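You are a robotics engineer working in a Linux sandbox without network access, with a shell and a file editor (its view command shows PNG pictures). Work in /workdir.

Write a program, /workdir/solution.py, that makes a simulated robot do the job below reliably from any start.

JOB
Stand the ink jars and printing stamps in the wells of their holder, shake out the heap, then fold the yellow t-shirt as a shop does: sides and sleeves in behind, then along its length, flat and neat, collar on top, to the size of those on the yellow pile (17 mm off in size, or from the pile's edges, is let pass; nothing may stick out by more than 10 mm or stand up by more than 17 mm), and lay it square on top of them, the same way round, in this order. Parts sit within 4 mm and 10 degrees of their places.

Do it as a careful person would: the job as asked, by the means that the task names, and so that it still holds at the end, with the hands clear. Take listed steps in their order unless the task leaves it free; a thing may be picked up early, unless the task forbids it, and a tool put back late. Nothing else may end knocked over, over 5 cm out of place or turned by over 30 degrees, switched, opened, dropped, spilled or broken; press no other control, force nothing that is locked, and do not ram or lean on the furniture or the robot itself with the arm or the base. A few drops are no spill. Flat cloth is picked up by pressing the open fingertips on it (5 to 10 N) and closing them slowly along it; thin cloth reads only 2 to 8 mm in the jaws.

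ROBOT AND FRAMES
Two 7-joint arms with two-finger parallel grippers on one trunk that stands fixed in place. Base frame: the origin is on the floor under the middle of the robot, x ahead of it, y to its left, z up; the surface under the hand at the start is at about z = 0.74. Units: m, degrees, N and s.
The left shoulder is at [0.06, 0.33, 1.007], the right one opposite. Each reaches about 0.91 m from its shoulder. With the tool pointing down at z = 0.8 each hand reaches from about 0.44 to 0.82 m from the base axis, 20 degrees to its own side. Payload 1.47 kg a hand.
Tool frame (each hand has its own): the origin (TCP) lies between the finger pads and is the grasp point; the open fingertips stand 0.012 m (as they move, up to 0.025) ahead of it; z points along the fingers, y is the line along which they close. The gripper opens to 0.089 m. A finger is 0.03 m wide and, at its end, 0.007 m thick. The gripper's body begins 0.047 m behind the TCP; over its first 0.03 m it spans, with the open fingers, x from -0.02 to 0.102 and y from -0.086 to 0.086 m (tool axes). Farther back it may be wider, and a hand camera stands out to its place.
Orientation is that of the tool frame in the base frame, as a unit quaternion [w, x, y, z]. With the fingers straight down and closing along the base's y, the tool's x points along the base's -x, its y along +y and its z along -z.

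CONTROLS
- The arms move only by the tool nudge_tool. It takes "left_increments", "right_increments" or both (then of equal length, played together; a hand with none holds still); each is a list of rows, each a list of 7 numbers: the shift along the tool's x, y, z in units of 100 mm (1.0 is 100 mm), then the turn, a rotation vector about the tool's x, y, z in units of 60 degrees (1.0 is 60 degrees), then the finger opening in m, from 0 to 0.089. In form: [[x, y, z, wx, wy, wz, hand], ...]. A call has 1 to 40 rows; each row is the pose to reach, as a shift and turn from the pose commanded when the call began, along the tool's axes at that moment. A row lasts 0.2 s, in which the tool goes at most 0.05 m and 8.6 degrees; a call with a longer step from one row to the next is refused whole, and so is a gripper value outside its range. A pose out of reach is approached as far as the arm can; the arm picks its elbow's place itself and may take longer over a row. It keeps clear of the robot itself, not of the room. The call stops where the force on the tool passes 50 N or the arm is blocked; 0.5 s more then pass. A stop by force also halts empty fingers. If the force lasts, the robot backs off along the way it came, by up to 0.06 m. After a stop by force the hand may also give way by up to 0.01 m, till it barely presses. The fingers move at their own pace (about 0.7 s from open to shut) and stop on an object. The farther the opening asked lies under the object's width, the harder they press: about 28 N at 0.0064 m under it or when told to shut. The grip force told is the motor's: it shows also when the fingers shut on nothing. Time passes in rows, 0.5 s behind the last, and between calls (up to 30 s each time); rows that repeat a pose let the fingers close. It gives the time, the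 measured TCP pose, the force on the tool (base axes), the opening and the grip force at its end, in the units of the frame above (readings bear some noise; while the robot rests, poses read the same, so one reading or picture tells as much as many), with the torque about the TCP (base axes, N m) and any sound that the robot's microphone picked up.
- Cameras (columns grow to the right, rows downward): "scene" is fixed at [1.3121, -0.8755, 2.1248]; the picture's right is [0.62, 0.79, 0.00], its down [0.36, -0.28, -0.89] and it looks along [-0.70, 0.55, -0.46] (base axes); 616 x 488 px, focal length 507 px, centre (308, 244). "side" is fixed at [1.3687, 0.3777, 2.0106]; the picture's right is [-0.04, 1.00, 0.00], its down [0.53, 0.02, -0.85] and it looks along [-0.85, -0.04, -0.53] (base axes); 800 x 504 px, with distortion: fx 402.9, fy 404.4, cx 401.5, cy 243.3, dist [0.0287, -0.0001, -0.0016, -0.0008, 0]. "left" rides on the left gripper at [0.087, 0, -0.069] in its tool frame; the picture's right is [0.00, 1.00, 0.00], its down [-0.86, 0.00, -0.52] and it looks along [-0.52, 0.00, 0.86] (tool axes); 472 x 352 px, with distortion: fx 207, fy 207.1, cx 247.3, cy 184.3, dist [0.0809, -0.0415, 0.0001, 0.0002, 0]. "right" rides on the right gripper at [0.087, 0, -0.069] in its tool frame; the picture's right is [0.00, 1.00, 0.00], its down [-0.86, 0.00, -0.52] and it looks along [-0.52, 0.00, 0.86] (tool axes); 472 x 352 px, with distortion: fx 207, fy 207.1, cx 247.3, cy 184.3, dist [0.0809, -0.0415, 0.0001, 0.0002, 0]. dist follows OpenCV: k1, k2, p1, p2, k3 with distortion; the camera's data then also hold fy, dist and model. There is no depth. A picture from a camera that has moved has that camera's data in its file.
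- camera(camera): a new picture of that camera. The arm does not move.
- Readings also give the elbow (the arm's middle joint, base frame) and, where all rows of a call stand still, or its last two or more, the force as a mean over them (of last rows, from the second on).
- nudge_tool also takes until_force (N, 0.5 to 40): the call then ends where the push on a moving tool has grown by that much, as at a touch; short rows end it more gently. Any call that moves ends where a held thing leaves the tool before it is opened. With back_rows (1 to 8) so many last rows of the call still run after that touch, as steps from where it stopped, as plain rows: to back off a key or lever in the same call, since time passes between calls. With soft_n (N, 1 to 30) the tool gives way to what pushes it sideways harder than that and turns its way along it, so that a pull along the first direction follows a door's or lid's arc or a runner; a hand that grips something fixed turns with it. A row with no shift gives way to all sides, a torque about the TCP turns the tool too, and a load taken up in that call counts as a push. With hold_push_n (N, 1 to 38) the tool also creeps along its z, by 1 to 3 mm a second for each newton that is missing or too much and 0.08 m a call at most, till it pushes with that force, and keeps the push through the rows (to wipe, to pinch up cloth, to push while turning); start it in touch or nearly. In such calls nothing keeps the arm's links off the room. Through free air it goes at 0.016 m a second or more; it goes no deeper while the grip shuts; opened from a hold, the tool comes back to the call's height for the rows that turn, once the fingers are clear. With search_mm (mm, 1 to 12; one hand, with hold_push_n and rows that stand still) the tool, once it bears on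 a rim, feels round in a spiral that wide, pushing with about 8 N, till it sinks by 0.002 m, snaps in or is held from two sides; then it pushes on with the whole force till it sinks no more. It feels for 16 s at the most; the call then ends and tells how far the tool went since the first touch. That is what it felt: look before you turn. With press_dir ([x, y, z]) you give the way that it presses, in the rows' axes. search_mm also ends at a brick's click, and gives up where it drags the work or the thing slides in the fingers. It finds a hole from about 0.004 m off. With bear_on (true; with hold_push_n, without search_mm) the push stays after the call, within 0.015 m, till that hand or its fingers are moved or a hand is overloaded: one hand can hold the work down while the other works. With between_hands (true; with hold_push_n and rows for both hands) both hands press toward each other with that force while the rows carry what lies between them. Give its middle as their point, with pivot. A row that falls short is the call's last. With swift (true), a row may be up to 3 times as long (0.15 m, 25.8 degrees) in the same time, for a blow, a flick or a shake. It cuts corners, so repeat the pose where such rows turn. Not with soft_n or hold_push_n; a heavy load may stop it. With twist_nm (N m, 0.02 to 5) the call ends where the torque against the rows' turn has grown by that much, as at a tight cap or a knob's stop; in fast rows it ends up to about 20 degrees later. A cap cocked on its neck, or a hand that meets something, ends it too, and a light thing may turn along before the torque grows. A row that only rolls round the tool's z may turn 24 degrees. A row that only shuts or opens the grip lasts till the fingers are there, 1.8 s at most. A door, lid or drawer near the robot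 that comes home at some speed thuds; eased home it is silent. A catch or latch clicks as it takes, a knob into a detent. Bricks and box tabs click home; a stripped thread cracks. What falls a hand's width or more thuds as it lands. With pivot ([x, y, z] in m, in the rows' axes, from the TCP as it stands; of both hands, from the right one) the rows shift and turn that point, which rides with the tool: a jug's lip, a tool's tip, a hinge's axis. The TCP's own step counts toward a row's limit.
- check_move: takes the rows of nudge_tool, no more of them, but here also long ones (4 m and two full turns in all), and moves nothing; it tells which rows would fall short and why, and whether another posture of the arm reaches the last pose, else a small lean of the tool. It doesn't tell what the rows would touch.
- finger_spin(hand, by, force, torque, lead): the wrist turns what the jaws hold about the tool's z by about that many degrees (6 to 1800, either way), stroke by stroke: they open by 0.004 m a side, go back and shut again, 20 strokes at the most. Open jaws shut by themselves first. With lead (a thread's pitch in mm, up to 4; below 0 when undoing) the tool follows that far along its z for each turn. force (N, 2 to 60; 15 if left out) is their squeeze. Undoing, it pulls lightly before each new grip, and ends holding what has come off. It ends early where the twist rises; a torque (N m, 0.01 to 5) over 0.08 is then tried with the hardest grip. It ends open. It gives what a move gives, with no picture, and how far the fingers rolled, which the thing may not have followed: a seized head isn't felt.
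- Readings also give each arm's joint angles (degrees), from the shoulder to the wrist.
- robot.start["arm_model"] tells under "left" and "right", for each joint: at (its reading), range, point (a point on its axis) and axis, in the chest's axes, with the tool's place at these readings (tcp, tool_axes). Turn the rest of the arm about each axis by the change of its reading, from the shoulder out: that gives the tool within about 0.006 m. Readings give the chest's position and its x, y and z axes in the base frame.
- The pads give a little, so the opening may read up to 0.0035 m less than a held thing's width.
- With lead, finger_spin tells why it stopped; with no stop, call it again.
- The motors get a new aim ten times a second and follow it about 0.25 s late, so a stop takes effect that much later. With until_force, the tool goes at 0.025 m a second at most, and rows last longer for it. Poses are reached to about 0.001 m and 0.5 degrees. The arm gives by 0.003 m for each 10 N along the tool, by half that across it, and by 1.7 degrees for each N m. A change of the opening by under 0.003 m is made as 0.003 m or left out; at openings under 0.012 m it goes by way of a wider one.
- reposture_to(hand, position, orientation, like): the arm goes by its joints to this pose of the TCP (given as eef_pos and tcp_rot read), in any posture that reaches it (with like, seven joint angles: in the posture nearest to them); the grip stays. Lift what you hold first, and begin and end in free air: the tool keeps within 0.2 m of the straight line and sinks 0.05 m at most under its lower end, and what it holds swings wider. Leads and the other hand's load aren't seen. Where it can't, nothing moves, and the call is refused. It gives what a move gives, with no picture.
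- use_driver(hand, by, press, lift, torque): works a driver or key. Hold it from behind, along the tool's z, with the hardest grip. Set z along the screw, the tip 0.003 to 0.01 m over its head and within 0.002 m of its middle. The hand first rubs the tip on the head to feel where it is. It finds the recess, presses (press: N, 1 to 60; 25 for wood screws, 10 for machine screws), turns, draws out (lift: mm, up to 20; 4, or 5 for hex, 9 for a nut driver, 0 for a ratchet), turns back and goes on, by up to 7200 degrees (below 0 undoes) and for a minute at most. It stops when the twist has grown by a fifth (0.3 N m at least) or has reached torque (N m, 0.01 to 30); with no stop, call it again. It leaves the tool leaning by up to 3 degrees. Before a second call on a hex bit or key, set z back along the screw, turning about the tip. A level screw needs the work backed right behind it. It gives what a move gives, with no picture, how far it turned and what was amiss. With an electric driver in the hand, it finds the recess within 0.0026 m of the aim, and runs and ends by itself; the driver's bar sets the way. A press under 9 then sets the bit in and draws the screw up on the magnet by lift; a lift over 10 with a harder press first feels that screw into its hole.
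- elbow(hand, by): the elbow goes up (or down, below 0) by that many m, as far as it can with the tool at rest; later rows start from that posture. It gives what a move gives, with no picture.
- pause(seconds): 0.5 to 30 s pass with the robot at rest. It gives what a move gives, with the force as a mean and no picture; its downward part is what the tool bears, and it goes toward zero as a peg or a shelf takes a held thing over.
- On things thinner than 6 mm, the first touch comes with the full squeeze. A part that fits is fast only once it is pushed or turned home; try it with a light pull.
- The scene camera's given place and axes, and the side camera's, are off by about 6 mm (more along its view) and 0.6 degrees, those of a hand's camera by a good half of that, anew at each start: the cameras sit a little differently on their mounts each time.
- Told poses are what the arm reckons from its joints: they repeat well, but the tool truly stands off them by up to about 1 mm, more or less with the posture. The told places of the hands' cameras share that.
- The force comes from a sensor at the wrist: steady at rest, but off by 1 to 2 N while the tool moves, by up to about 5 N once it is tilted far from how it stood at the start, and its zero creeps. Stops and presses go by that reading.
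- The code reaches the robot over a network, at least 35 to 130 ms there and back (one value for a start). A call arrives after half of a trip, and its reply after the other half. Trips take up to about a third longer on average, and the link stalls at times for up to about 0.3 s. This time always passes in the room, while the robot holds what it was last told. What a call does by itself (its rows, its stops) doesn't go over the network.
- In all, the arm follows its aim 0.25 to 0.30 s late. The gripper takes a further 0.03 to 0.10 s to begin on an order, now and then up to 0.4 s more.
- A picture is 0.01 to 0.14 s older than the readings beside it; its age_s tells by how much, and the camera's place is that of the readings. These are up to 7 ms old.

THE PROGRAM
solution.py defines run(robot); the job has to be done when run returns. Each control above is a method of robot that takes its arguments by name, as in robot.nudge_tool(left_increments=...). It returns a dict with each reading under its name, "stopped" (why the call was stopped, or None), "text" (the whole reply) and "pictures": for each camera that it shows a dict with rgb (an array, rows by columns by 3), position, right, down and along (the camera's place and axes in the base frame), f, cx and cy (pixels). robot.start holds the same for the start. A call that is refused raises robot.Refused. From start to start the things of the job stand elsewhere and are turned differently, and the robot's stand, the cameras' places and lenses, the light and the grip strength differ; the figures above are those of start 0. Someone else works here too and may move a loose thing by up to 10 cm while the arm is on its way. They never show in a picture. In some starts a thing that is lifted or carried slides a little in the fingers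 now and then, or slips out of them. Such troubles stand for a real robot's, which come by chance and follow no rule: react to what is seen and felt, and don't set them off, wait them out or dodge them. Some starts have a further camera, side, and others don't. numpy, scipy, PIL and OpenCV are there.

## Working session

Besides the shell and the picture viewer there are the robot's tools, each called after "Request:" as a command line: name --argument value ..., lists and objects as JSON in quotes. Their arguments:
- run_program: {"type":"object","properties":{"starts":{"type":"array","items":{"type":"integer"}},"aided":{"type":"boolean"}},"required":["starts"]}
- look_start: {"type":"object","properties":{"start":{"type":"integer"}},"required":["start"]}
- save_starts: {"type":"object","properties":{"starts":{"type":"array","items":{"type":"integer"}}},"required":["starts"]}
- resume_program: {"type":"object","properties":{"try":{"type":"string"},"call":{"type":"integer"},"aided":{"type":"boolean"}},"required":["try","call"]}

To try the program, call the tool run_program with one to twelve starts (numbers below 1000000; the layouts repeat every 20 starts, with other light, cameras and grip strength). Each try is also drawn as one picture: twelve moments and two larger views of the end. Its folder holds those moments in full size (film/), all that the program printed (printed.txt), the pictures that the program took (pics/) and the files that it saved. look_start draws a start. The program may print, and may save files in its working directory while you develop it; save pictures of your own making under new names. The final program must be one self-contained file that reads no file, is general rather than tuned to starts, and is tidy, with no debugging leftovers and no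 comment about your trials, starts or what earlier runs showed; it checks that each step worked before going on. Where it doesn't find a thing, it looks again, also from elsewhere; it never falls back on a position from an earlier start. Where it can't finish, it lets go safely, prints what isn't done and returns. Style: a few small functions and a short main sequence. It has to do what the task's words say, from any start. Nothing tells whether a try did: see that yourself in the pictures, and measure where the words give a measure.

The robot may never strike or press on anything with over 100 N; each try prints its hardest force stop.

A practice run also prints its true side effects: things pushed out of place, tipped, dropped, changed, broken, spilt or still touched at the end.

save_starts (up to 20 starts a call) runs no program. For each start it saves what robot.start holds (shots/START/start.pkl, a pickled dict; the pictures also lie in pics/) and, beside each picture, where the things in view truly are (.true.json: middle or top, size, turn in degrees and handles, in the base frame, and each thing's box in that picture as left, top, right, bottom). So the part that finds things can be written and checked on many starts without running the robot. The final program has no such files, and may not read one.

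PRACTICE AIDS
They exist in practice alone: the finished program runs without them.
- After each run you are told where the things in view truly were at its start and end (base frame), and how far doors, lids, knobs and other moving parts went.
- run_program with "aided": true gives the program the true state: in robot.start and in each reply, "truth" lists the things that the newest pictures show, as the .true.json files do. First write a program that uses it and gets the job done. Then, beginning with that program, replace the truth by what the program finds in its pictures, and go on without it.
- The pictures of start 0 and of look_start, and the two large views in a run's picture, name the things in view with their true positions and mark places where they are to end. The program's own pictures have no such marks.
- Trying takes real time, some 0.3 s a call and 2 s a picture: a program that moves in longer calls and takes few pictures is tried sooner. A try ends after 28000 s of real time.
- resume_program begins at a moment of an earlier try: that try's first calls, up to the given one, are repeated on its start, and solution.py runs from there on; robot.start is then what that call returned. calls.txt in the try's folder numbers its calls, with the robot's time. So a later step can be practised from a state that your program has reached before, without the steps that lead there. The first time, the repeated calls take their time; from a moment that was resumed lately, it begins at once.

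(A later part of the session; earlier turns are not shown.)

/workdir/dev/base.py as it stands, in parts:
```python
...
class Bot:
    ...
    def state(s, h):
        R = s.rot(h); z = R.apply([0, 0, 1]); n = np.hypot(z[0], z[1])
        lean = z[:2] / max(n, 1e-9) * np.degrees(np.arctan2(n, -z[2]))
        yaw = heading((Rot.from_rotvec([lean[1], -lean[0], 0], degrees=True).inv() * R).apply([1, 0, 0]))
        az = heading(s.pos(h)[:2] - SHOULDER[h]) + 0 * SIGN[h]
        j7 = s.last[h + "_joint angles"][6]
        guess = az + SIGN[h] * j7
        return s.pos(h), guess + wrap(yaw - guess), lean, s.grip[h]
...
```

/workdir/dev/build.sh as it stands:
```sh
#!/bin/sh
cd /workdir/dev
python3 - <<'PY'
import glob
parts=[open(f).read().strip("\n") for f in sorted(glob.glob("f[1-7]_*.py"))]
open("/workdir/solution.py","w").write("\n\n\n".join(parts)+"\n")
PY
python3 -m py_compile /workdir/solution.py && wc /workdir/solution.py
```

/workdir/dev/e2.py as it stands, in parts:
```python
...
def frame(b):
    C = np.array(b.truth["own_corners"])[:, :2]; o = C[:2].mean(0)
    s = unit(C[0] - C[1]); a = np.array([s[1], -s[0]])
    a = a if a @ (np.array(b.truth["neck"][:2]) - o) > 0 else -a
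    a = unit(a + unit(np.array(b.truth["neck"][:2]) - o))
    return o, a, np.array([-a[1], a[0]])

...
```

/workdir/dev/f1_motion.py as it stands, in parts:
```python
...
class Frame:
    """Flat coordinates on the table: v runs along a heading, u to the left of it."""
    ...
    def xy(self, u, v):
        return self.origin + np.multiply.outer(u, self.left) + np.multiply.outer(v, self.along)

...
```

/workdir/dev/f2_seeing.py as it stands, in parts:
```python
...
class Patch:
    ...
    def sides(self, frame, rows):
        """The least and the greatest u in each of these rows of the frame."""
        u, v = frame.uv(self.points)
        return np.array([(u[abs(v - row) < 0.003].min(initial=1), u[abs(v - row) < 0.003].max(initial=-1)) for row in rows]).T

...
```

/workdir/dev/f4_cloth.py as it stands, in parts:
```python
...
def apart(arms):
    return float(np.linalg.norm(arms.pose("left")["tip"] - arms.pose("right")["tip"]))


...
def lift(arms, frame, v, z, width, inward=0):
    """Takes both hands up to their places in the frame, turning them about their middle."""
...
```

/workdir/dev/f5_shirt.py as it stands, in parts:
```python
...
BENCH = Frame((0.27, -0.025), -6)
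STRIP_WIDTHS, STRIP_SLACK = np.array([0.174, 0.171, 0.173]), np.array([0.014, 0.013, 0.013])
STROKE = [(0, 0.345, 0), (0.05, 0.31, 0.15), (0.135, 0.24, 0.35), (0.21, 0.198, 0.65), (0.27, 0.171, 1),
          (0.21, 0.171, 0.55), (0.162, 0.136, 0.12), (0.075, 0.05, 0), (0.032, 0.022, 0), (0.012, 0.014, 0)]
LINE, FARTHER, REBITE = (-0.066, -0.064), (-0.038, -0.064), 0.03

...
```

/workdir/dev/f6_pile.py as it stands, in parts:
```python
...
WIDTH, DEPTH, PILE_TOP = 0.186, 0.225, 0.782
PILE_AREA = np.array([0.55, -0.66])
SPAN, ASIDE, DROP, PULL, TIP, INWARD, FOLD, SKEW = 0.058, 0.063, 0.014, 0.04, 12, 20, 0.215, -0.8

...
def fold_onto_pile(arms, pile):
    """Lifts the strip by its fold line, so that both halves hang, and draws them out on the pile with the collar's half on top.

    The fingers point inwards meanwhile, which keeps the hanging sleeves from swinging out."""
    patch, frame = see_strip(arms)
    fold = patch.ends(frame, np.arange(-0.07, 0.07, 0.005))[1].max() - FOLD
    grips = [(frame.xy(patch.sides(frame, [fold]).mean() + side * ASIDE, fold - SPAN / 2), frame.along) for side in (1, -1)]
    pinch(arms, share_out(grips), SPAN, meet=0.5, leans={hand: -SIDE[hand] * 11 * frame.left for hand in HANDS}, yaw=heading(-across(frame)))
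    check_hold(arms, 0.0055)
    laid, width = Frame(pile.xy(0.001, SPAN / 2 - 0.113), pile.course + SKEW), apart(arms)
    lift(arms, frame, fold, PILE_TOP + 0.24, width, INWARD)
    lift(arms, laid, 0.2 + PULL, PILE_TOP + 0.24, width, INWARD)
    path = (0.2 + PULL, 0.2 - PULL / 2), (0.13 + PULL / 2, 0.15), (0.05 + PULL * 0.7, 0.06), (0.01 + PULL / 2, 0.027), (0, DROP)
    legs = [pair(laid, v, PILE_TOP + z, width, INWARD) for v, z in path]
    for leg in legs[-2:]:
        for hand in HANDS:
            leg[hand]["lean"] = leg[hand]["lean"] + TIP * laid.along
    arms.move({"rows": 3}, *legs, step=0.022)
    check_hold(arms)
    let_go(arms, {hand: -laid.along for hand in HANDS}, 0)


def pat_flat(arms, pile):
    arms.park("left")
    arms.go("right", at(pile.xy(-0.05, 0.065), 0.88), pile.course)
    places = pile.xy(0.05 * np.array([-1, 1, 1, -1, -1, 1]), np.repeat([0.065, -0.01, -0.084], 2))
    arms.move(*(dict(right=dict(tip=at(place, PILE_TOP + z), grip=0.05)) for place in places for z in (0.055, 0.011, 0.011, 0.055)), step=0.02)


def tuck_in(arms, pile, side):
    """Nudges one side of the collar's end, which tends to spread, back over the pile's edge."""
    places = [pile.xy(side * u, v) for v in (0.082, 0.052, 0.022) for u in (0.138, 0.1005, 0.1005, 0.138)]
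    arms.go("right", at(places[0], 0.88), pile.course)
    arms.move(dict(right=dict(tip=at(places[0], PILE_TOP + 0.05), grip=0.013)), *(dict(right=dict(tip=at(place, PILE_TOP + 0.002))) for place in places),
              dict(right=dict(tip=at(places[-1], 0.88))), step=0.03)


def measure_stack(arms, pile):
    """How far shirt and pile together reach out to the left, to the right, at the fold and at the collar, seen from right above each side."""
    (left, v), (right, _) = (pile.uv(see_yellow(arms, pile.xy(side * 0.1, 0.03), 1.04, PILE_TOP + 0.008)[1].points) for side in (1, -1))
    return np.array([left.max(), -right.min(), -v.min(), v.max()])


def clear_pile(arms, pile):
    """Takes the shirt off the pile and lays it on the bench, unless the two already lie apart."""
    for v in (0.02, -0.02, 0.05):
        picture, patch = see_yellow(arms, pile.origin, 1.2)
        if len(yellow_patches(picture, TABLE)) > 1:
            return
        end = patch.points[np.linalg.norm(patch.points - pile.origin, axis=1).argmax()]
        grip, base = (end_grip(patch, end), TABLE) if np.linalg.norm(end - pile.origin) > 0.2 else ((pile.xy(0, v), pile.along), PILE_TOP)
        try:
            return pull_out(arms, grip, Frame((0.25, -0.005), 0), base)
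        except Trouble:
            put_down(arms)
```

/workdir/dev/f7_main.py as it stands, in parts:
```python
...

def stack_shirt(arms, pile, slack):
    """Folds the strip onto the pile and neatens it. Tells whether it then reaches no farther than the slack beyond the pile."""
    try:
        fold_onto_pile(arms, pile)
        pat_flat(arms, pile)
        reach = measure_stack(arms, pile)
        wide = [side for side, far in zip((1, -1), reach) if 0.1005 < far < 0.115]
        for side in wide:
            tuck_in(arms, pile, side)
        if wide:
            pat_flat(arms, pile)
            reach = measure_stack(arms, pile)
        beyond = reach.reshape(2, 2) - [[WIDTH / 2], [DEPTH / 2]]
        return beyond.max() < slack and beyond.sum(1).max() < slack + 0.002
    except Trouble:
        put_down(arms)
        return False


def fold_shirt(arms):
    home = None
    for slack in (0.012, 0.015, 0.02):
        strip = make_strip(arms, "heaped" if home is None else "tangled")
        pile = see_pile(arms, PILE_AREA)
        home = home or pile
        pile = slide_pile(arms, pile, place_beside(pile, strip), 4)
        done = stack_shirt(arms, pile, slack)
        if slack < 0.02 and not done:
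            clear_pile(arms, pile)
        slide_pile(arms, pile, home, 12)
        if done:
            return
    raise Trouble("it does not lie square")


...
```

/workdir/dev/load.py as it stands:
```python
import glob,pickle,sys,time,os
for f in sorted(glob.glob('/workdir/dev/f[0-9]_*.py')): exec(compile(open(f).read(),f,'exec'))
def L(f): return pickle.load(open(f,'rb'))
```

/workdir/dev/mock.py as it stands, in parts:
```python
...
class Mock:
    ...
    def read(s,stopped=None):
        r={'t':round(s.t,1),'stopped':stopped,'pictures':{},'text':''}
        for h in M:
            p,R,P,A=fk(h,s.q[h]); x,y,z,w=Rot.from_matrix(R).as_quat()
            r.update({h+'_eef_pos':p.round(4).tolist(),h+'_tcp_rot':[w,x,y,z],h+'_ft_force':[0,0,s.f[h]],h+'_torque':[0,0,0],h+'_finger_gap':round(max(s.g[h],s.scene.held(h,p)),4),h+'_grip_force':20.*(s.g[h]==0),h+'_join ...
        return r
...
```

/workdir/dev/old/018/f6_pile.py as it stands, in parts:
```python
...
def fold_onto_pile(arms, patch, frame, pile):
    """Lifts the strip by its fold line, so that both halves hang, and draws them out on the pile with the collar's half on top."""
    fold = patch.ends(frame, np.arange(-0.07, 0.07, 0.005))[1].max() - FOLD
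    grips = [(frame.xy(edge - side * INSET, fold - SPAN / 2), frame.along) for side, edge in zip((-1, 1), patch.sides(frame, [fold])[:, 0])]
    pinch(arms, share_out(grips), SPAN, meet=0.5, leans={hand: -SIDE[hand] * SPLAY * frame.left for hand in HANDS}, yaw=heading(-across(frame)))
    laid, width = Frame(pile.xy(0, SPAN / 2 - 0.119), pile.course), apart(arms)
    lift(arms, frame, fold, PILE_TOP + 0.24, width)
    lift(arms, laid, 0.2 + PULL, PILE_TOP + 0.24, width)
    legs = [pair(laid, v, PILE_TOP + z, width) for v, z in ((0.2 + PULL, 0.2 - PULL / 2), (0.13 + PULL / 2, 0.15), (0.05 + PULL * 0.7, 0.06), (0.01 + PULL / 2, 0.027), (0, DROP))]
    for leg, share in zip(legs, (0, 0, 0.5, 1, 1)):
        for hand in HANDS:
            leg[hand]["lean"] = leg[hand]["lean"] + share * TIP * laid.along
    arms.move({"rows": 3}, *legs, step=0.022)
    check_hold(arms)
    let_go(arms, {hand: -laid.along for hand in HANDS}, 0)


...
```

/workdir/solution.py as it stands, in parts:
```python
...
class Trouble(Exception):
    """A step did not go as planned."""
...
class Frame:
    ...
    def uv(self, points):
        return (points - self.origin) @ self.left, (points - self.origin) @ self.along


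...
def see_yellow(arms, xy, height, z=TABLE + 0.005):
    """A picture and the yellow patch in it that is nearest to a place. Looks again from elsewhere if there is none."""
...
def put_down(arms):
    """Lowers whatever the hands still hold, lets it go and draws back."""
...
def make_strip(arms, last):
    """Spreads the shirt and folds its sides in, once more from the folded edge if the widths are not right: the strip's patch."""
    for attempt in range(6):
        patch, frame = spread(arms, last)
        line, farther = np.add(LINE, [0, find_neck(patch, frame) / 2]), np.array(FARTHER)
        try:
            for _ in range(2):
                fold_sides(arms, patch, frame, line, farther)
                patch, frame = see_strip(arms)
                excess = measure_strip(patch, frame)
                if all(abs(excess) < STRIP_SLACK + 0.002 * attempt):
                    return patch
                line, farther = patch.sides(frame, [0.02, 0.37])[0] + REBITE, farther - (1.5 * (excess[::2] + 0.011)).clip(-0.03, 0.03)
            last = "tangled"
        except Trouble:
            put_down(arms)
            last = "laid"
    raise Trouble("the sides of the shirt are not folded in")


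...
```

```bash
cd /workdir/dev; cat f1_*.py f2_*.py
```

```text
"""Seats the ink jars and stamps, shakes out and folds the yellow t-shirt, and lays it on the pile."""
from contextlib import suppress

import cv2
import numpy as np
from scipy.ndimage import gaussian_filter1d, map_coordinates
from scipy.optimize import least_squares, minimize
from scipy.spatial.transform import Rotation
from scipy.stats import theilslopes

TABLE = 0.74
OPEN = 0.089
HANDS = ("left", "right")
SIDE = {"left": 1, "right": -1}
SHOULDER = {"left": np.array([0.06, 0.33, 1.007]), "right": np.array([0.06, -0.33, 1.007])}
PARKED = {"left": np.array([0.36, 0.4, 1.0]), "right": np.array([0.42, -0.45, 1.0])}


class Trouble(Exception):
    """A step did not go as planned."""


# ---------------------------------------------------------------- geometry

def unit(v):
    return np.asarray(v, float) / np.linalg.norm(v)


def ray(degrees):
    return np.array([np.cos(np.radians(degrees)), np.sin(np.radians(degrees))])


def heading(v):
    return float(np.degrees(np.arctan2(v[1], v[0])))


def wrap(angle, span=360):
    return (angle + span / 2) % span - span / 2


def at(xy, z):
    return np.array([xy[0], xy[1], z], float)


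class Frame:
    """Flat coordinates on the table: v runs along a heading, u to the left of it."""

    def __init__(self, origin, course):
        self.origin, self.course = np.asarray(origin, float), course
        self.along, self.left = ray(course), ray(course + 90)

    def xy(self, u, v):
        return self.origin + np.multiply.outer(u, self.left) + np.multiply.outer(v, self.along)

    def uv(self, points):
        return (points - self.origin) @ self.left, (points - self.origin) @ self.along


def outward(hand, point):
    """Heading from the hand's shoulder to a point."""
    return heading(np.asarray(point)[:2] - SHOULDER[hand][:2])


def nearest_yaw(hand, point, yaw, span=360):
    """The yaw, give or take whole spans, that is farthest from the wrist's end stops."""
    return outward(hand, point) + wrap(yaw - outward(hand, point), span)


# ---------------------------------------------------------------- motion
# A hand's pose is a dict: tip (the lowest point of the fingers, under their middle), yaw (the
# heading of its camera side), lean (degrees by which the fingers swing along x and y) and grip.

def tool_rotation(yaw, lean):
    return Rotation.from_rotvec([lean[1], -lean[0], 0], degrees=True) * Rotation.from_euler("xz", [180, yaw], degrees=True)


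def tip_offset(rotation, grip):
    """From the TCP to the tip."""
    axes = rotation.as_matrix()
    length = np.sqrt(0.055 ** 2 - max(grip / 2 - 0.009, 0) ** 2) - 0.03
    return axes[:, 2] * length - [0, 0, 0.013 * abs(axes[2, 0]) + (grip / 2 + 0.005) * abs(axes[2, 1])]


def lean_to_reach(hand, tip, lean=(0, 0), favoured=(0, 0)):
    """The wanted lean, with as much added outwards or inwards (or towards a favoured way) as the arm needs to reach the tip."""
    leans = np.asarray(lean) + np.outer(np.arange(0, 70, 0.25), [1, -1]).reshape(-1, 1) * unit(ray(outward(hand, tip)) + favoured)
    tilt = np.radians(np.linalg.norm(leans, axis=1, keepdims=True))
    fingers = np.hstack([np.radians(leans) * np.sinc(tilt / np.pi), -np.cos(tilt)])
    wrist = tip - 0.271 * fingers - SHOULDER[hand]
    span = np.hypot((wrist * fingers).sum(1), np.linalg.norm(np.cross(wrist, fingers), axis=1) - 0.076)
    return leans[np.argmin(np.abs(span - span.clip(0.17, 0.632)))]


class Arms:
    def __init__(self, robot):
        self.robot = robot
        self.state = robot.start
        self.grip = {hand: self.felt_grip(hand) for hand in HANDS}
        self.camera_shift = {hand: np.zeros(3) for hand in HANDS}

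    def felt_grip(self, hand):
        return 0.0 if self.state[hand + "_grip_force"] > 5 else min(OPEN, self.gap(hand))

    def gap(self, hand):
        return self.state[hand + "_finger_gap"]

    def force(self, hand):
        return np.array(self.state[hand + "_ft_force"], float)

    def tcp(self, hand):
        return np.array(self.state[hand + "_eef_pos"], float), Rotation.from_quat(np.roll(self.state[hand + "_tcp_rot"], -1))

    def pose(self, hand):
        position, rotation = self.tcp(hand)
        fingers = rotation.apply([0, 0, 1])
        lean = ray(heading(fingers)) * np.degrees(np.arctan2(np.hypot(*fingers[:2]), -fingers[2]))
        yaw = heading((rotation.inv() * tool_rotation(0, lean)).apply([1, 0, 0]))
        wound = outward(hand, position) + SIDE[hand] * self.state[hand + "_joint angles"][6]
        return dict(tip=position + tip_offset(rotation, self.grip[hand]), yaw=wound + wrap(yaw - wound), lean=lean, grip=self.grip[hand])

    def plan(self, legs, step, turn):
        """Rows of (TCP, rotation, grip) for each hand. A leg maps hands to the parts of their poses that change."""
        now = {hand: self.pose(hand) for leg in legs for hand in leg if hand in HANDS}
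        rows = {hand: [] for hand in now}
        for leg in legs:
            goal = {hand: {key: np.asarray(value, float) for key, value in {**now[hand], **leg.get(hand, {})}.items()} for hand in now}

            def between(hand, share):
                tip, yaw, lean, grip = (now[hand][key] + share * (goal[hand][key] - now[hand][key]) for key in ("tip", "yaw", "lean", "grip"))
                rotation = tool_rotation(np.clip(yaw, outward(hand, tip) - 146, outward(hand, tip) + 146), lean_to_reach(hand, tip, lean))
                return tip - tip_offset(rotation, grip), rotation, float(np.clip(grip, 0, OPEN))

            shares = np.linspace(0, 1, 13)
            cost = np.full(12, leg.get("rows", 1) / 12.01)
            for hand in now:
                path = [between(hand, share) for share in shares]
                cost = np.maximum(cost, [max(np.linalg.norm(b[0] - a[0]) / leg.get("step", step), np.degrees((a[1].inv() * b[1]).magnitude()) / turn)
                                         for a, b in zip(path, path[1:])])
            total = np.append(0, np.cumsum(cost))
            for share in np.interp(np.linspace(0, total[-1], int(np.ceil(total[-1])) + 1)[1:], total, shares):
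                for hand in now:
                    rows[hand].append(between(hand, share))
            now = goal
        return rows

    def send(self, rows, **options):
        """Plays the rows; each call's rows count from where the tools then are, and long steps are split."""
        limit = 3 if options.get("swift") else 1
        while any(rows.values()):
            start = {hand: self.tcp(hand) for hand in rows}
            last, tables = dict(start), {hand: [] for hand in rows}
            while all(rows.values()) and all(len(table) < 40 for table in tables.values()):
                size = max(max(np.linalg.norm(rows[hand][0][0] - last[hand][0]) / 0.049, np.degrees((last[hand][1].inv() * rows[hand][0][1]).magnitude()) / 8.4) for hand in rows)
                share = 1 / np.ceil(max(size / limit, 1))
                for hand, (origin, axes) in start.items():
                    (position, rotation), (goal, turned, grip) = last[hand][:2], rows[hand].pop(0) if share == 1 else rows[hand][0]
                    last[hand] = position + share * (goal - position), rotation * Rotation.from_rotvec(share * (rotation.inv() * turned).as_rotvec()), grip
                    tables[hand].append([*axes.inv().apply(last[hand][0] - origin) * 10, *(axes.inv() * last[hand][1]).as_rotvec(degrees=True) / 60, grip])
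            self.state = self.robot.nudge_tool(**{hand + "_increments": np.array(table).tolist() for hand, table in tables.items()}, **options)
            stopped = self.state["stopped"]
            short = any(np.linalg.norm(self.tcp(hand)[0] - last[hand][0]) > 0.012 for hand in rows)
            for hand in rows:
                self.grip[hand] = last[hand][2] if not (stopped or short) else self.felt_grip(hand)
            if stopped and "until_force" in options and "changed by" in stopped:
                return True
            if stopped or short:
                raise Trouble(stopped or "an arm fell short of its goal")
        return False

    def go(self, hand, tip, yaw, lean=(0, 0), shoulder=20):
        """Takes the empty hand through free air to a pose, with its elbow up and a little outwards, if need be by way of its own side."""
        for detour in (0, 0.05, 0.1):
            via = np.add(tip, [0, SIDE[hand] * detour, detour])
            rotation = tool_rotation(yaw, lean_to_reach(hand, via, lean))
            inward = -SIDE[hand] * outward(hand, via)
            posture = [inward - 25, shoulder, 25, 120, -10, 50, wrap(SIDE[hand] * yaw + inward)]
            with suppress(self.robot.Refused):
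                self.state = self.robot.reposture_to(hand=hand, position=(via - tip_offset(rotation, self.grip[hand])).tolist(),
                                                     orientation=np.roll(rotation.as_quat(), 1).tolist(), like=posture)
                if detour:
                    self.move({hand: dict(tip=tip, lean=lean)})
                return
        raise Trouble(f"the {hand} arm found no way")

    def move(self, *legs, step=0.044, turn=7.5, **options):
        return self.send(self.plan(legs, step, turn), **options)

    def rise(self, height):
        """The leg that takes the hands up to that height, if they are lower. The left one leans away from under the right arm."""
        tips = {hand: self.pose(hand)["tip"] for hand in HANDS}
        leg = {hand: dict(tip=at(tip, height)) for hand, tip in tips.items() if tip[2] < height}
        if "left" in leg and tips["left"][1] < -0.1:
            leg["left"]["lean"] = 28 * ray(outward("left", tips["left"]))
        return leg

    def park(self, hand):
        if np.linalg.norm(self.pose(hand)["tip"] - PARKED[hand]) > 0.02:
            self.go(hand, PARKED[hand], 0, shoulder=-20)

    def picture(self, hand):
        picture = dict(self.robot.camera(camera=hand)["pictures"][hand])
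        picture["position"] = picture["position"] + self.tcp(hand)[1].apply(self.camera_shift[hand])
        return picture

# ---------------------------------------------------------------- seeing

CORNER, CELL, CELLS = np.array([0.1, -0.95]), 0.002, (420, 680)


def project(picture, points):
    """Pixels (column, row) of points in the base frame."""
    offset = np.asarray(points, float) - picture["position"]
    depth = np.maximum(offset @ picture["along"], 1e-3)
    x, y = offset @ picture["right"] / depth, offset @ picture["down"] / depth
    k1, k2, p1, p2, k3 = picture.get("dist", np.zeros(5))
    r2 = np.minimum(x * x + y * y, 2.4)
    radial = 1 + k1 * r2 + k2 * r2 ** 2 + k3 * r2 ** 3
    return np.stack([picture["cx"] + picture["f"] * (x * radial + 2 * p1 * x * y + p2 * (r2 + 2 * x * x)),
                     picture["cy"] + picture.get("fy", picture["f"]) * (y * radial + p1 * (r2 + 2 * y * y) + 2 * p2 * x * y)], -1)


def colours(picture, xy, z):
    """What the picture shows at a grid of places on the level plane at height z."""
    pixels = project(picture, np.dstack([xy, np.full(xy.shape[:2], z)])).astype(np.float32)
    return cv2.remap(picture["rgb"].astype(np.float32), pixels, None, cv2.INTER_LINEAR)


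def square(centre, half, cell=CELL):
    size = round(half / cell)
    return centre + cell * (np.indices((2 * size + 1,) * 2).transpose(1, 2, 0) - size)


def colour(picture, xy, z, half=0.006):
    return np.median(colours(picture, square(xy, half), z), (0, 1)) + 1


class Patch:
    """A yellow patch as seen from above."""

    def __init__(self, mask):
        mask = mask.astype(np.uint8)
        rim = max(cv2.findContours(mask, cv2.RETR_EXTERNAL, cv2.CHAIN_APPROX_NONE)[0], key=len)
        cv2.drawContours(mask, [rim], 0, 1, -1)
        self.rim = (CORNER + CELL * rim[:, 0, ::-1]).astype(np.float32)
        self.points = CORNER + CELL * np.argwhere(mask)
        self.centre, self.area = self.points.mean(0), len(self.points) * CELL ** 2
        inside, outside = (cv2.distanceTransform(m, cv2.DIST_L2, 5) for m in (mask, 1 - mask))
        self.field = cv2.GaussianBlur(np.where(mask, 0.5 - inside, outside - 0.5).astype(np.float32), (0, 0), 1) * CELL

    def distance(self, points):
        """How far the points lie outside the patch."""
        return map_coordinates(self.field, ((np.atleast_2d(points) - CORNER) / CELL).T, order=1, mode="nearest")

    def sides(self, frame, rows):
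        """The least and the greatest u in each of these rows of the frame."""
        u, v = frame.uv(self.points)
        return np.array([(u[abs(v - row) < 0.003].min(initial=1), u[abs(v - row) < 0.003].max(initial=-1)) for row in rows]).T

    def ends(self, frame, columns):
        """The least and the greatest v in each of these columns of the frame."""
        return self.sides(Frame(frame.origin, frame.course - 90), -np.asarray(columns))


def yellow_patches(picture, z):
    view = colours(picture, CORNER + CELL * np.indices(CELLS).transpose(1, 2, 0), z)
    red, green, blue = cv2.GaussianBlur(view, (0, 0), 0.8).transpose(2, 0, 1)
    yellow = (red - blue > 0.42 * red + 4) & (green > 0.55 * red) & (green - blue > 0.35 * green)
    if yellow.any():
        yellow &= red - blue > 0.42 * np.median((red - blue)[yellow])
    count, labels, stats, _ = cv2.connectedComponentsWithStats(cv2.morphologyEx(yellow.astype(np.uint8), cv2.MORPH_OPEN, np.ones((3, 3))))
    return [Patch(labels == k) for k in range(1, count) if stats[k, 4] * CELL ** 2 > 0.012]


# Rigid things are found by their edges. An outline has rows of (v, u, z, heading of the edge's normal).

def ring(v, radius, z, count=36):
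    return np.array([[*([v, 0] + radius * ray(angle)), z, angle] for angle in np.arange(count) * 360 / count])


def box(v0, v1, half, z):
    corners = np.array([(v0, -half), (v1, -half), (v1, half), (v0, half)])
    return np.array([[*point, z, heading(b - a) - 90] for a, b in zip(corners, np.roll(corners, -1, 0))
                     for point in np.linspace(a, b, int(np.linalg.norm(b - a) / 0.004))[1:-1]])


def edge_field(picture, xy, z):
    """For each place of a grid, the edge there as a complex number: twice its normal's heading, and its strength up to 1."""
    view = cv2.GaussianBlur(np.log(colours(picture, xy, z) + 10), (0, 0), 0.35)
    field = (((np.gradient(view, axis=0) + 1j * np.gradient(view, axis=1)) / CELL) ** 2).sum(2)
    return field / np.sqrt(abs(field) + 1) / (np.sqrt(abs(field)) + 60)


def search(picture, outline, centre, half, turns, count=1):
    """The frames near the centre in which the outline fits the picture best, with their scores."""
    xy = square(centre, half)
    fields = {z: np.fft.fft2(edge_field(picture, xy, z)) for z in set(outline[:, 2])}
    scores = []
    for turn in turns:
        total = 0
        for z, field in fields.items():
            rows = outline[outline[:, 2] == z]
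            kernel = np.zeros(field.shape, complex)
            np.add.at(kernel, tuple(np.round(Frame((0, 0), turn).xy(rows[:, 1], rows[:, 0]) / CELL).astype(int).T), np.exp(2j * np.radians(rows[:, 3] + turn)))
            total = total + field * np.fft.fft2(kernel).conj()
        scores.append(np.fft.ifft2(total).real / len(outline))
    best, turn = np.max(scores, 0), np.argmax(scores, 0)
    found = []
    for _ in range(count):
        peak = np.unravel_index(best.argmax(), best.shape)
        found.append((Frame(xy[peak], turns[turn[peak]]), best[peak]))
        best[np.linalg.norm(xy - xy[peak], axis=2) < 0.03] = -1
    return found


def refine(picture, outline, frame, free_height=False):
    """Moves the outline onto the sharpest edges: its frame, and by how much it had to be raised."""
    image = cv2.GaussianBlur(np.log(picture["rgb"].astype(np.float32) + 10), (0, 0), 0.7)
    sides = outline[:, :2] + np.multiply.outer([-0.0008, 0.0008], ray(outline[:, 3]).T)

    def moved(change):
        return Frame(frame.origin + change[:2] / 1000, frame.course + change[2]), change[3:].sum() / 1000

    def misfit(change):
        there, raised = moved(change)
        pixels = project(picture, np.dstack([there.xy(sides[..., 1], sides[..., 0]), np.tile(outline[:, 2] + raised, (2, 1))]))
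        step = np.linalg.norm([np.diff(map_coordinates(image[..., k], pixels.T[::-1], order=1, mode="nearest"))[:, 0] for k in range(3)], axis=0)
        return -np.mean(step / (step + 0.2))

    size = 4 if free_height else 3
    start = min((np.array([x, y, 0, 0][:size], float) for x in range(-3, 4) for y in range(-3, 4)), key=misfit)
    return moved(minimize(misfit, start, method="Nelder-Mead", options=dict(initial_simplex=start + np.eye(size + 1, size) * 1.5, xatol=0.05, fatol=1e-4)).x)
```

```bash
cd /workdir/dev; python3 prof.py /tmp/prof.png ../runs/033_*; python3 fin2.py /tmp/fin2.png ../runs/033_*
```

```text
033_start312  190  184  175  172  170  168 L 428  |  172  171  184  193  195 max 199 len 230 f-114 |  172  173  184  191  194 max 198 len 231 f-114
033_start313  184  182  174  171  177  174 L 432  |  169  180  188  197  195 max 197 len 237 f-114 |  172  181  188  196  195 max 197 len 238 f-114
033_start314  187  175  179  175  181  177 L 426  |  176  178  190  201  196 max 201 len 228 f-114 |  178  180  192  194  194 max 198 len 227 f-115
033_start315  180  171  159  159  165  161 L 424  |  167  174  178  194  188 max 197 len 227 f-113 |  168  173  180  190  188 max 194 len 228 f-113
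033_start316  182  184  178  173  176  178 L 424  |  177  177  184  188  188 max 192 len 229 f-111
033_start317  175  173  161  158  165  163 L 425  |  166  172  176  182  188 max 189 len 230 f-112
033_start318  179  169  167  167  171  173 L 428  |  170  174  181  183  183 max 186 len 229 f-112
033_start319  176  176  173  171  172  173 L 436  |  170  174  178  184  191 max 192 len 233 f-114
033_start320  174  177  172  170  168  167 L 425  |  170  174  180  192  192 max 196 len 224 f-111 |  170  174  180  190  184 max 192 len 224 f-111
033_start321  184  175  175  175  176  173 L 424  |  179  179  186  190  191 max 192 len 231 f-117 |  178  179  185  189  190 max 191 len 231 f-117
033_start322  172  171  171  167  171  167 L 429  |  172  173  185  195  198 max 198 len 228 f-112 |  173  174  189  195  197 max 199 len 227 f-113
033_start323  173  167  167  163  171  167 L 422  |  169  173  176  185  187 max 187 len 231 f-112
312 n 4 pile 185 x 223 stack 198 x 231 beyond L 8 R 5 fold 2 collar 5
313 n 4 pile 185 x 224 stack 197 x 238 beyond L 2 R 10 fold 2 collar 12
314 n 4 pile 183 x 221 stack 198 x 227 beyond L 3 R 12 fold 4 collar 2
315 n 4 pile 178 x 216 stack 194 x 228 beyond L 6 R 10 fold 5 collar 7
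316 n 2 pile 181 x 219 stack 192 x 229 beyond L 2 R 10 fold 1 collar 8
317 n 2 pile 184 x 221 stack 189 x 230 beyond L 2 R 3 fold 1 collar 7
318 n 2 pile 180 x 219 stack 186 x 229 beyond L 3 R 3 fold 3 collar 7
319 n 2 pile 185 x 222 stack 192 x 233 beyond L 4 R 3 fold 2 collar 9
320 n 4 pile 183 x 218 stack 192 x 224 beyond L 3 R 6 fold 2 collar 3
321 n 4 pile 182 x 219 stack 191 x 231 beyond L 8 R 0 fold 8 collar 4
322 n 4 pile 182 x 219 stack 199 x 227 beyond L 5 R 12 fold 4 collar 4
323 n 2 pile 183 x 220 stack 187 x 231 beyond L 4 R 1 fold 2 collar 9
```

View /tmp/fin2.png

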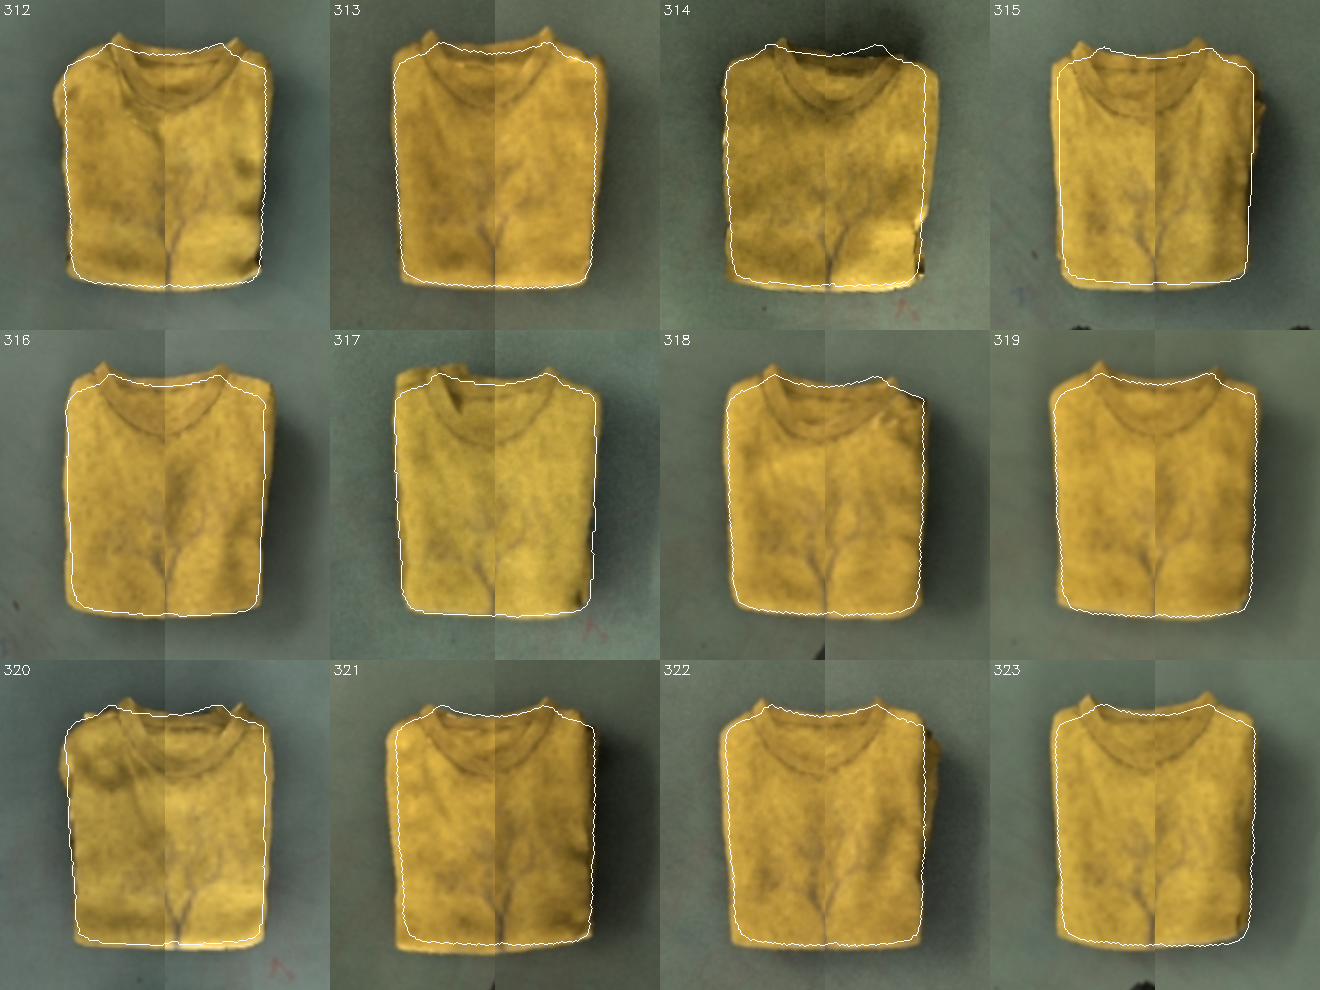

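```bash
cd /workdir/dev; python3 - <<'PY'
import re
def sub(f,a,b):
    s=open(f).read(); assert s.count(a)==1,(f,a,s.count(a)); open(f,'w').write(s.replace(a,b))
sub('f5_shirt.py','np.array([0.174, 0.171, 0.173]), np.array([0.014, 0.013, 0.013])','np.array([0.173, 0.169, 0.172]), np.array([0.013, 0.013, 0.013])')
sub('f5_shirt.py','LINE, FARTHER, REBITE = (-0.066, -0.064), (-0.038, -0.064), 0.03','LINE, FARTHER, REBITE = (-0.064, -0.064), (-0.064, -0.064), 0.03')
sub('f6_pile.py','0.04, 12, 20, 0.215, -0.8','0.04, 12, 20, 0.216, 0.8')
sub('f6_pile.py','''    grips = [(frame.xy(patch.sides(frame, [fold]).mean() + side * ASIDE, fold - SPAN / 2), frame.along) for side in (1, -1)]
''','''    frame = Frame(frame.xy(patch.sides(frame, [fold]).mean(), fold), frame.course + SKEW)
    grips = [(frame.xy(side * ASIDE, -SPAN / 2), frame.along) for side in (1, -1)]
''')
sub('f6_pile.py','pile.course + SKEW), apart(arms)','pile.course), apart(arms)')
sub('f6_pile.py','lift(arms, frame, fold, PILE_TOP + 0.24, width, INWARD)','lift(arms, frame, 0, PILE_TOP + 0.24, width, INWARD)')
PY
sh build.sh; python3 bulge.py ../runs/033_*
```

```text
 1147  7374 59338 /workdir/solution.py
033_start312   |  105    4   10 /  94    3    7 /-117  115 |  100    3    8 /  98    1    8 /-117  115
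033_start313   |   94    2    4 / 103    1    6 /-118  121 |   95    2    4 / 102    1    5 /-119  121
033_start314   |  105    5    9 /  96    2    2 /-117  113 |   94    2    3 / 104    1    5 /-118  112
033_start315   |   93    1    3 / 103    8   16 /-117  111 |   95    2    3 /  99    6   13 /-117  112
033_start316   |   92    2    2 / 100    3    8 /-115  116
033_start317   |   94    1    4 /  95    1    7 /-116  115
033_start318   |   93    2    4 /  93    2    3 /-116  115
033_start319   |   96    3    6 /  96    2    8 /-117  118
033_start320   |   93    4    8 / 103    1    7 /-114  109 |   94    6   10 /  98    2    3 /-115  110
033_start321   |  101    2    4 /  91    1    2 /-122  111 |   99    2    4 /  92    1    3 /-122  110
033_start322   |  101    1    6 /  97    3    6 /-116  113 |   96    2    3 / 103    2    9 /-118  111
033_start323   |   95    2    5 /  92    2    6 /-117  114
```

```bash
cd /workdir/dev; python3 - <<'PY'
def sub(f,a,b):
    s=open(f).read(); assert s.count(a)==1,(f,a,s.count(a)); open(f,'w').write(s.replace(a,b))
s=open('f6_pile.py').read()
a=s.index('def measure_stack'); b=s.index('def clear_pile')
s=s[:a]+'''def measure_stack(arms, pile):
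    """How far the stack reaches beyond the pile at its sides and at its ends, and how far anything sticks out of each side."""
    reach, bulges = [], []
    for side in (1, -1):
        patch = see_yellow(arms, pile.xy(side * 0.1, 0.03), 1.04, PILE_TOP + 0.008)[1]
        u, v = pile.uv(patch.points)
        reach.append((side * u).max())
        bulges.append(reach[-1] - np.median((side * patch.sides(pile, np.linspace(-0.09, 0.08, 35))).max(0)))
    return np.array(reach) - WIDTH / 2, np.array([-v.min(), v.max()]) - DEPTH / 2, np.array(bulges)


'''+s[b:]
open('f6_pile.py','w').write(s)
s=open('f7_main.py').read()
a=s.index('def stack_shirt'); b=s.index('def fold_shirt')
s=s[:a]+'''def stack_shirt(arms, pile, slack):
    """Folds the strip onto the pile and neatens it. Tells whether its edges and its size are then within the slack."""
    try:
        fold_onto_pile(arms, pile)
        for rounds_left in (2, 1, 0):
            pat_flat(arms, pile)
            sides, ends, bulges = measure_stack(arms, pile)
            wide = [side for side, beyond, bulge in zip((1, -1), sides, bulges) if max(beyond + 0.001, bulge) > 0.009 and beyond < 0.022]
            if not (wide and rounds_left):
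                return max(*sides, *ends, sides.sum() - 0.002, ends.sum() - 0.002, bulges.max() + 0.0015) < slack
            for side in wide:
                tuck_in(arms, pile, side)
    except Trouble:
        put_down(arms)
        return False


'''+s[b:]
open('f7_main.py','w').write(s)
PY
sh build.sh; python3 - <<'PY'
s=open('/workdir/solution.py').read()
s=s.replace("for slack in (0.012, 0.015, 0.02):","for slack in (-1, 0.012, 0.02):")
s=s.replace("            wide = [side for side, beyond","            print('stack',round(arms.state['t']),slack,*(np.round(1e3*x,1) for x in (sides,ends,bulges)))\n            wide = [side for side, beyond")
s=s.replace("                if all(abs(excess) <","                print('strip',round(arms.state['t']),attempt,np.round(1e3*excess,1))\n                if all(abs(excess) <")
s=s.replace('''class Trouble(Exception):
    """A step did not go as planned."""''','''class Trouble(Exception):
    def __init__(self, text):
        super().__init__(text); print('trouble', text)''')
open('/workdir/solution.py','w').write(s)
PY
python3 -m py_compile /workdir/solution.py; diff <(cat old/033/solution.py 2>/dev/null) /workdir/solution.py | head -90
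```

```text
 1150  7400 59577 /workdir/solution.py
0a1,1153
> """Seats the ink jars and stamps, shakes out and folds the yellow t-shirt, and lays it on the pile."""
> from contextlib import suppress
> 
> import cv2
> import numpy as np
> from scipy.ndimage import gaussian_filter1d, map_coordinates
> from scipy.optimize import least_squares, minimize
> from scipy.spatial.transform import Rotation
> from scipy.stats import theilslopes
> 
> TABLE = 0.74
> OPEN = 0.089
> HANDS = ("left", "right")
> SIDE = {"left": 1, "right": -1}
> SHOULDER = {"left": np.array([0.06, 0.33, 1.007]), "right": np.array([0.06, -0.33, 1.007])}
> PARKED = {"left": np.array([0.36, 0.4, 1.0]), "right": np.array([0.42, -0.45, 1.0])}
> 
> 
> class Trouble(Exception):
>     def __init__(self, text):
>         super().__init__(text); print('trouble', text)
> 
> 
> # ---------------------------------------------------------------- geometry
> 
> def unit(v):
>     return np.asarray(v, float) / np.linalg.norm(v)
> 
> 
> def ray(degrees):
>     return np.array([np.cos(np.radians(degrees)), np.sin(np.radians(degrees))])
> 
> 
> def heading(v):
>     return float(np.degrees(np.arctan2(v[1], v[0])))
> 
> 
> def wrap(angle, span=360):
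>     return (angle + span / 2) % span - span / 2
> 
> 
> def at(xy, z):
>     return np.array([xy[0], xy[1], z], float)
> 
> 
> class Frame:
>     """Flat coordinates on the table: v runs along a heading, u to the left of it."""
> 
>     def __init__(self, origin, course):
>         self.origin, self.course = np.asarray(origin, float), course
>         self.along, self.left = ray(course), ray(course + 90)
> 
>     def xy(self, u, v):
>         return self.origin + np.multiply.outer(u, self.left) + np.multiply.outer(v, self.along)
> 
>     def uv(self, points):
>         return (points - self.origin) @ self.left, (points - self.origin) @ self.along
> 
> 
> def outward(hand, point):
>     """Heading from the hand's shoulder to a point."""
>     return heading(np.asarray(point)[:2] - SHOULDER[hand][:2])
> 
> 
> def nearest_yaw(hand, point, yaw, span=360):
>     """The yaw, give or take whole spans, that is farthest from the wrist's end stops."""
>     return outward(hand, point) + wrap(yaw - outward(hand, point), span)
> 
> 
> # ---------------------------------------------------------------- motion
> # A hand's pose is a dict: tip (the lowest point of the fingers, under their middle), yaw (the
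> # heading of its camera side), lean (degrees by which the fingers swing along x and y) and grip.
> 
> def tool_rotation(yaw, lean):
>     return Rotation.from_rotvec([lean[1], -lean[0], 0], degrees=True) * Rotation.from_euler("xz", [180, yaw], degrees=True)
> 
> 
> def tip_offset(rotation, grip):
>     """From the TCP to the tip."""
>     axes = rotation.as_matrix()
>     length = np.sqrt(0.055 ** 2 - max(grip / 2 - 0.009, 0) ** 2) - 0.03
>     return axes[:, 2] * length - [0, 0, 0.013 * abs(axes[2, 0]) + (grip / 2 + 0.005) * abs(axes[2, 1])]
> 
> 
> def lean_to_reach(hand, tip, lean=(0, 0), favoured=(0, 0)):
>     """The wanted lean, with as much added outwards or inwards (or towards a favoured way) as the arm needs to reach the tip."""
>     leans = np.asarray(lean) + np.outer(np.arange(0, 70, 0.25), [1, -1]).reshape(-1, 1) * unit(ray(outward(hand, tip)) + favoured)
>     tilt = np.radians(np.linalg.norm(leans, axis=1, keepdims=True))
>     fingers = np.hstack([np.radians(leans) * np.sinc(tilt / np.pi), -np.cos(tilt)])
```

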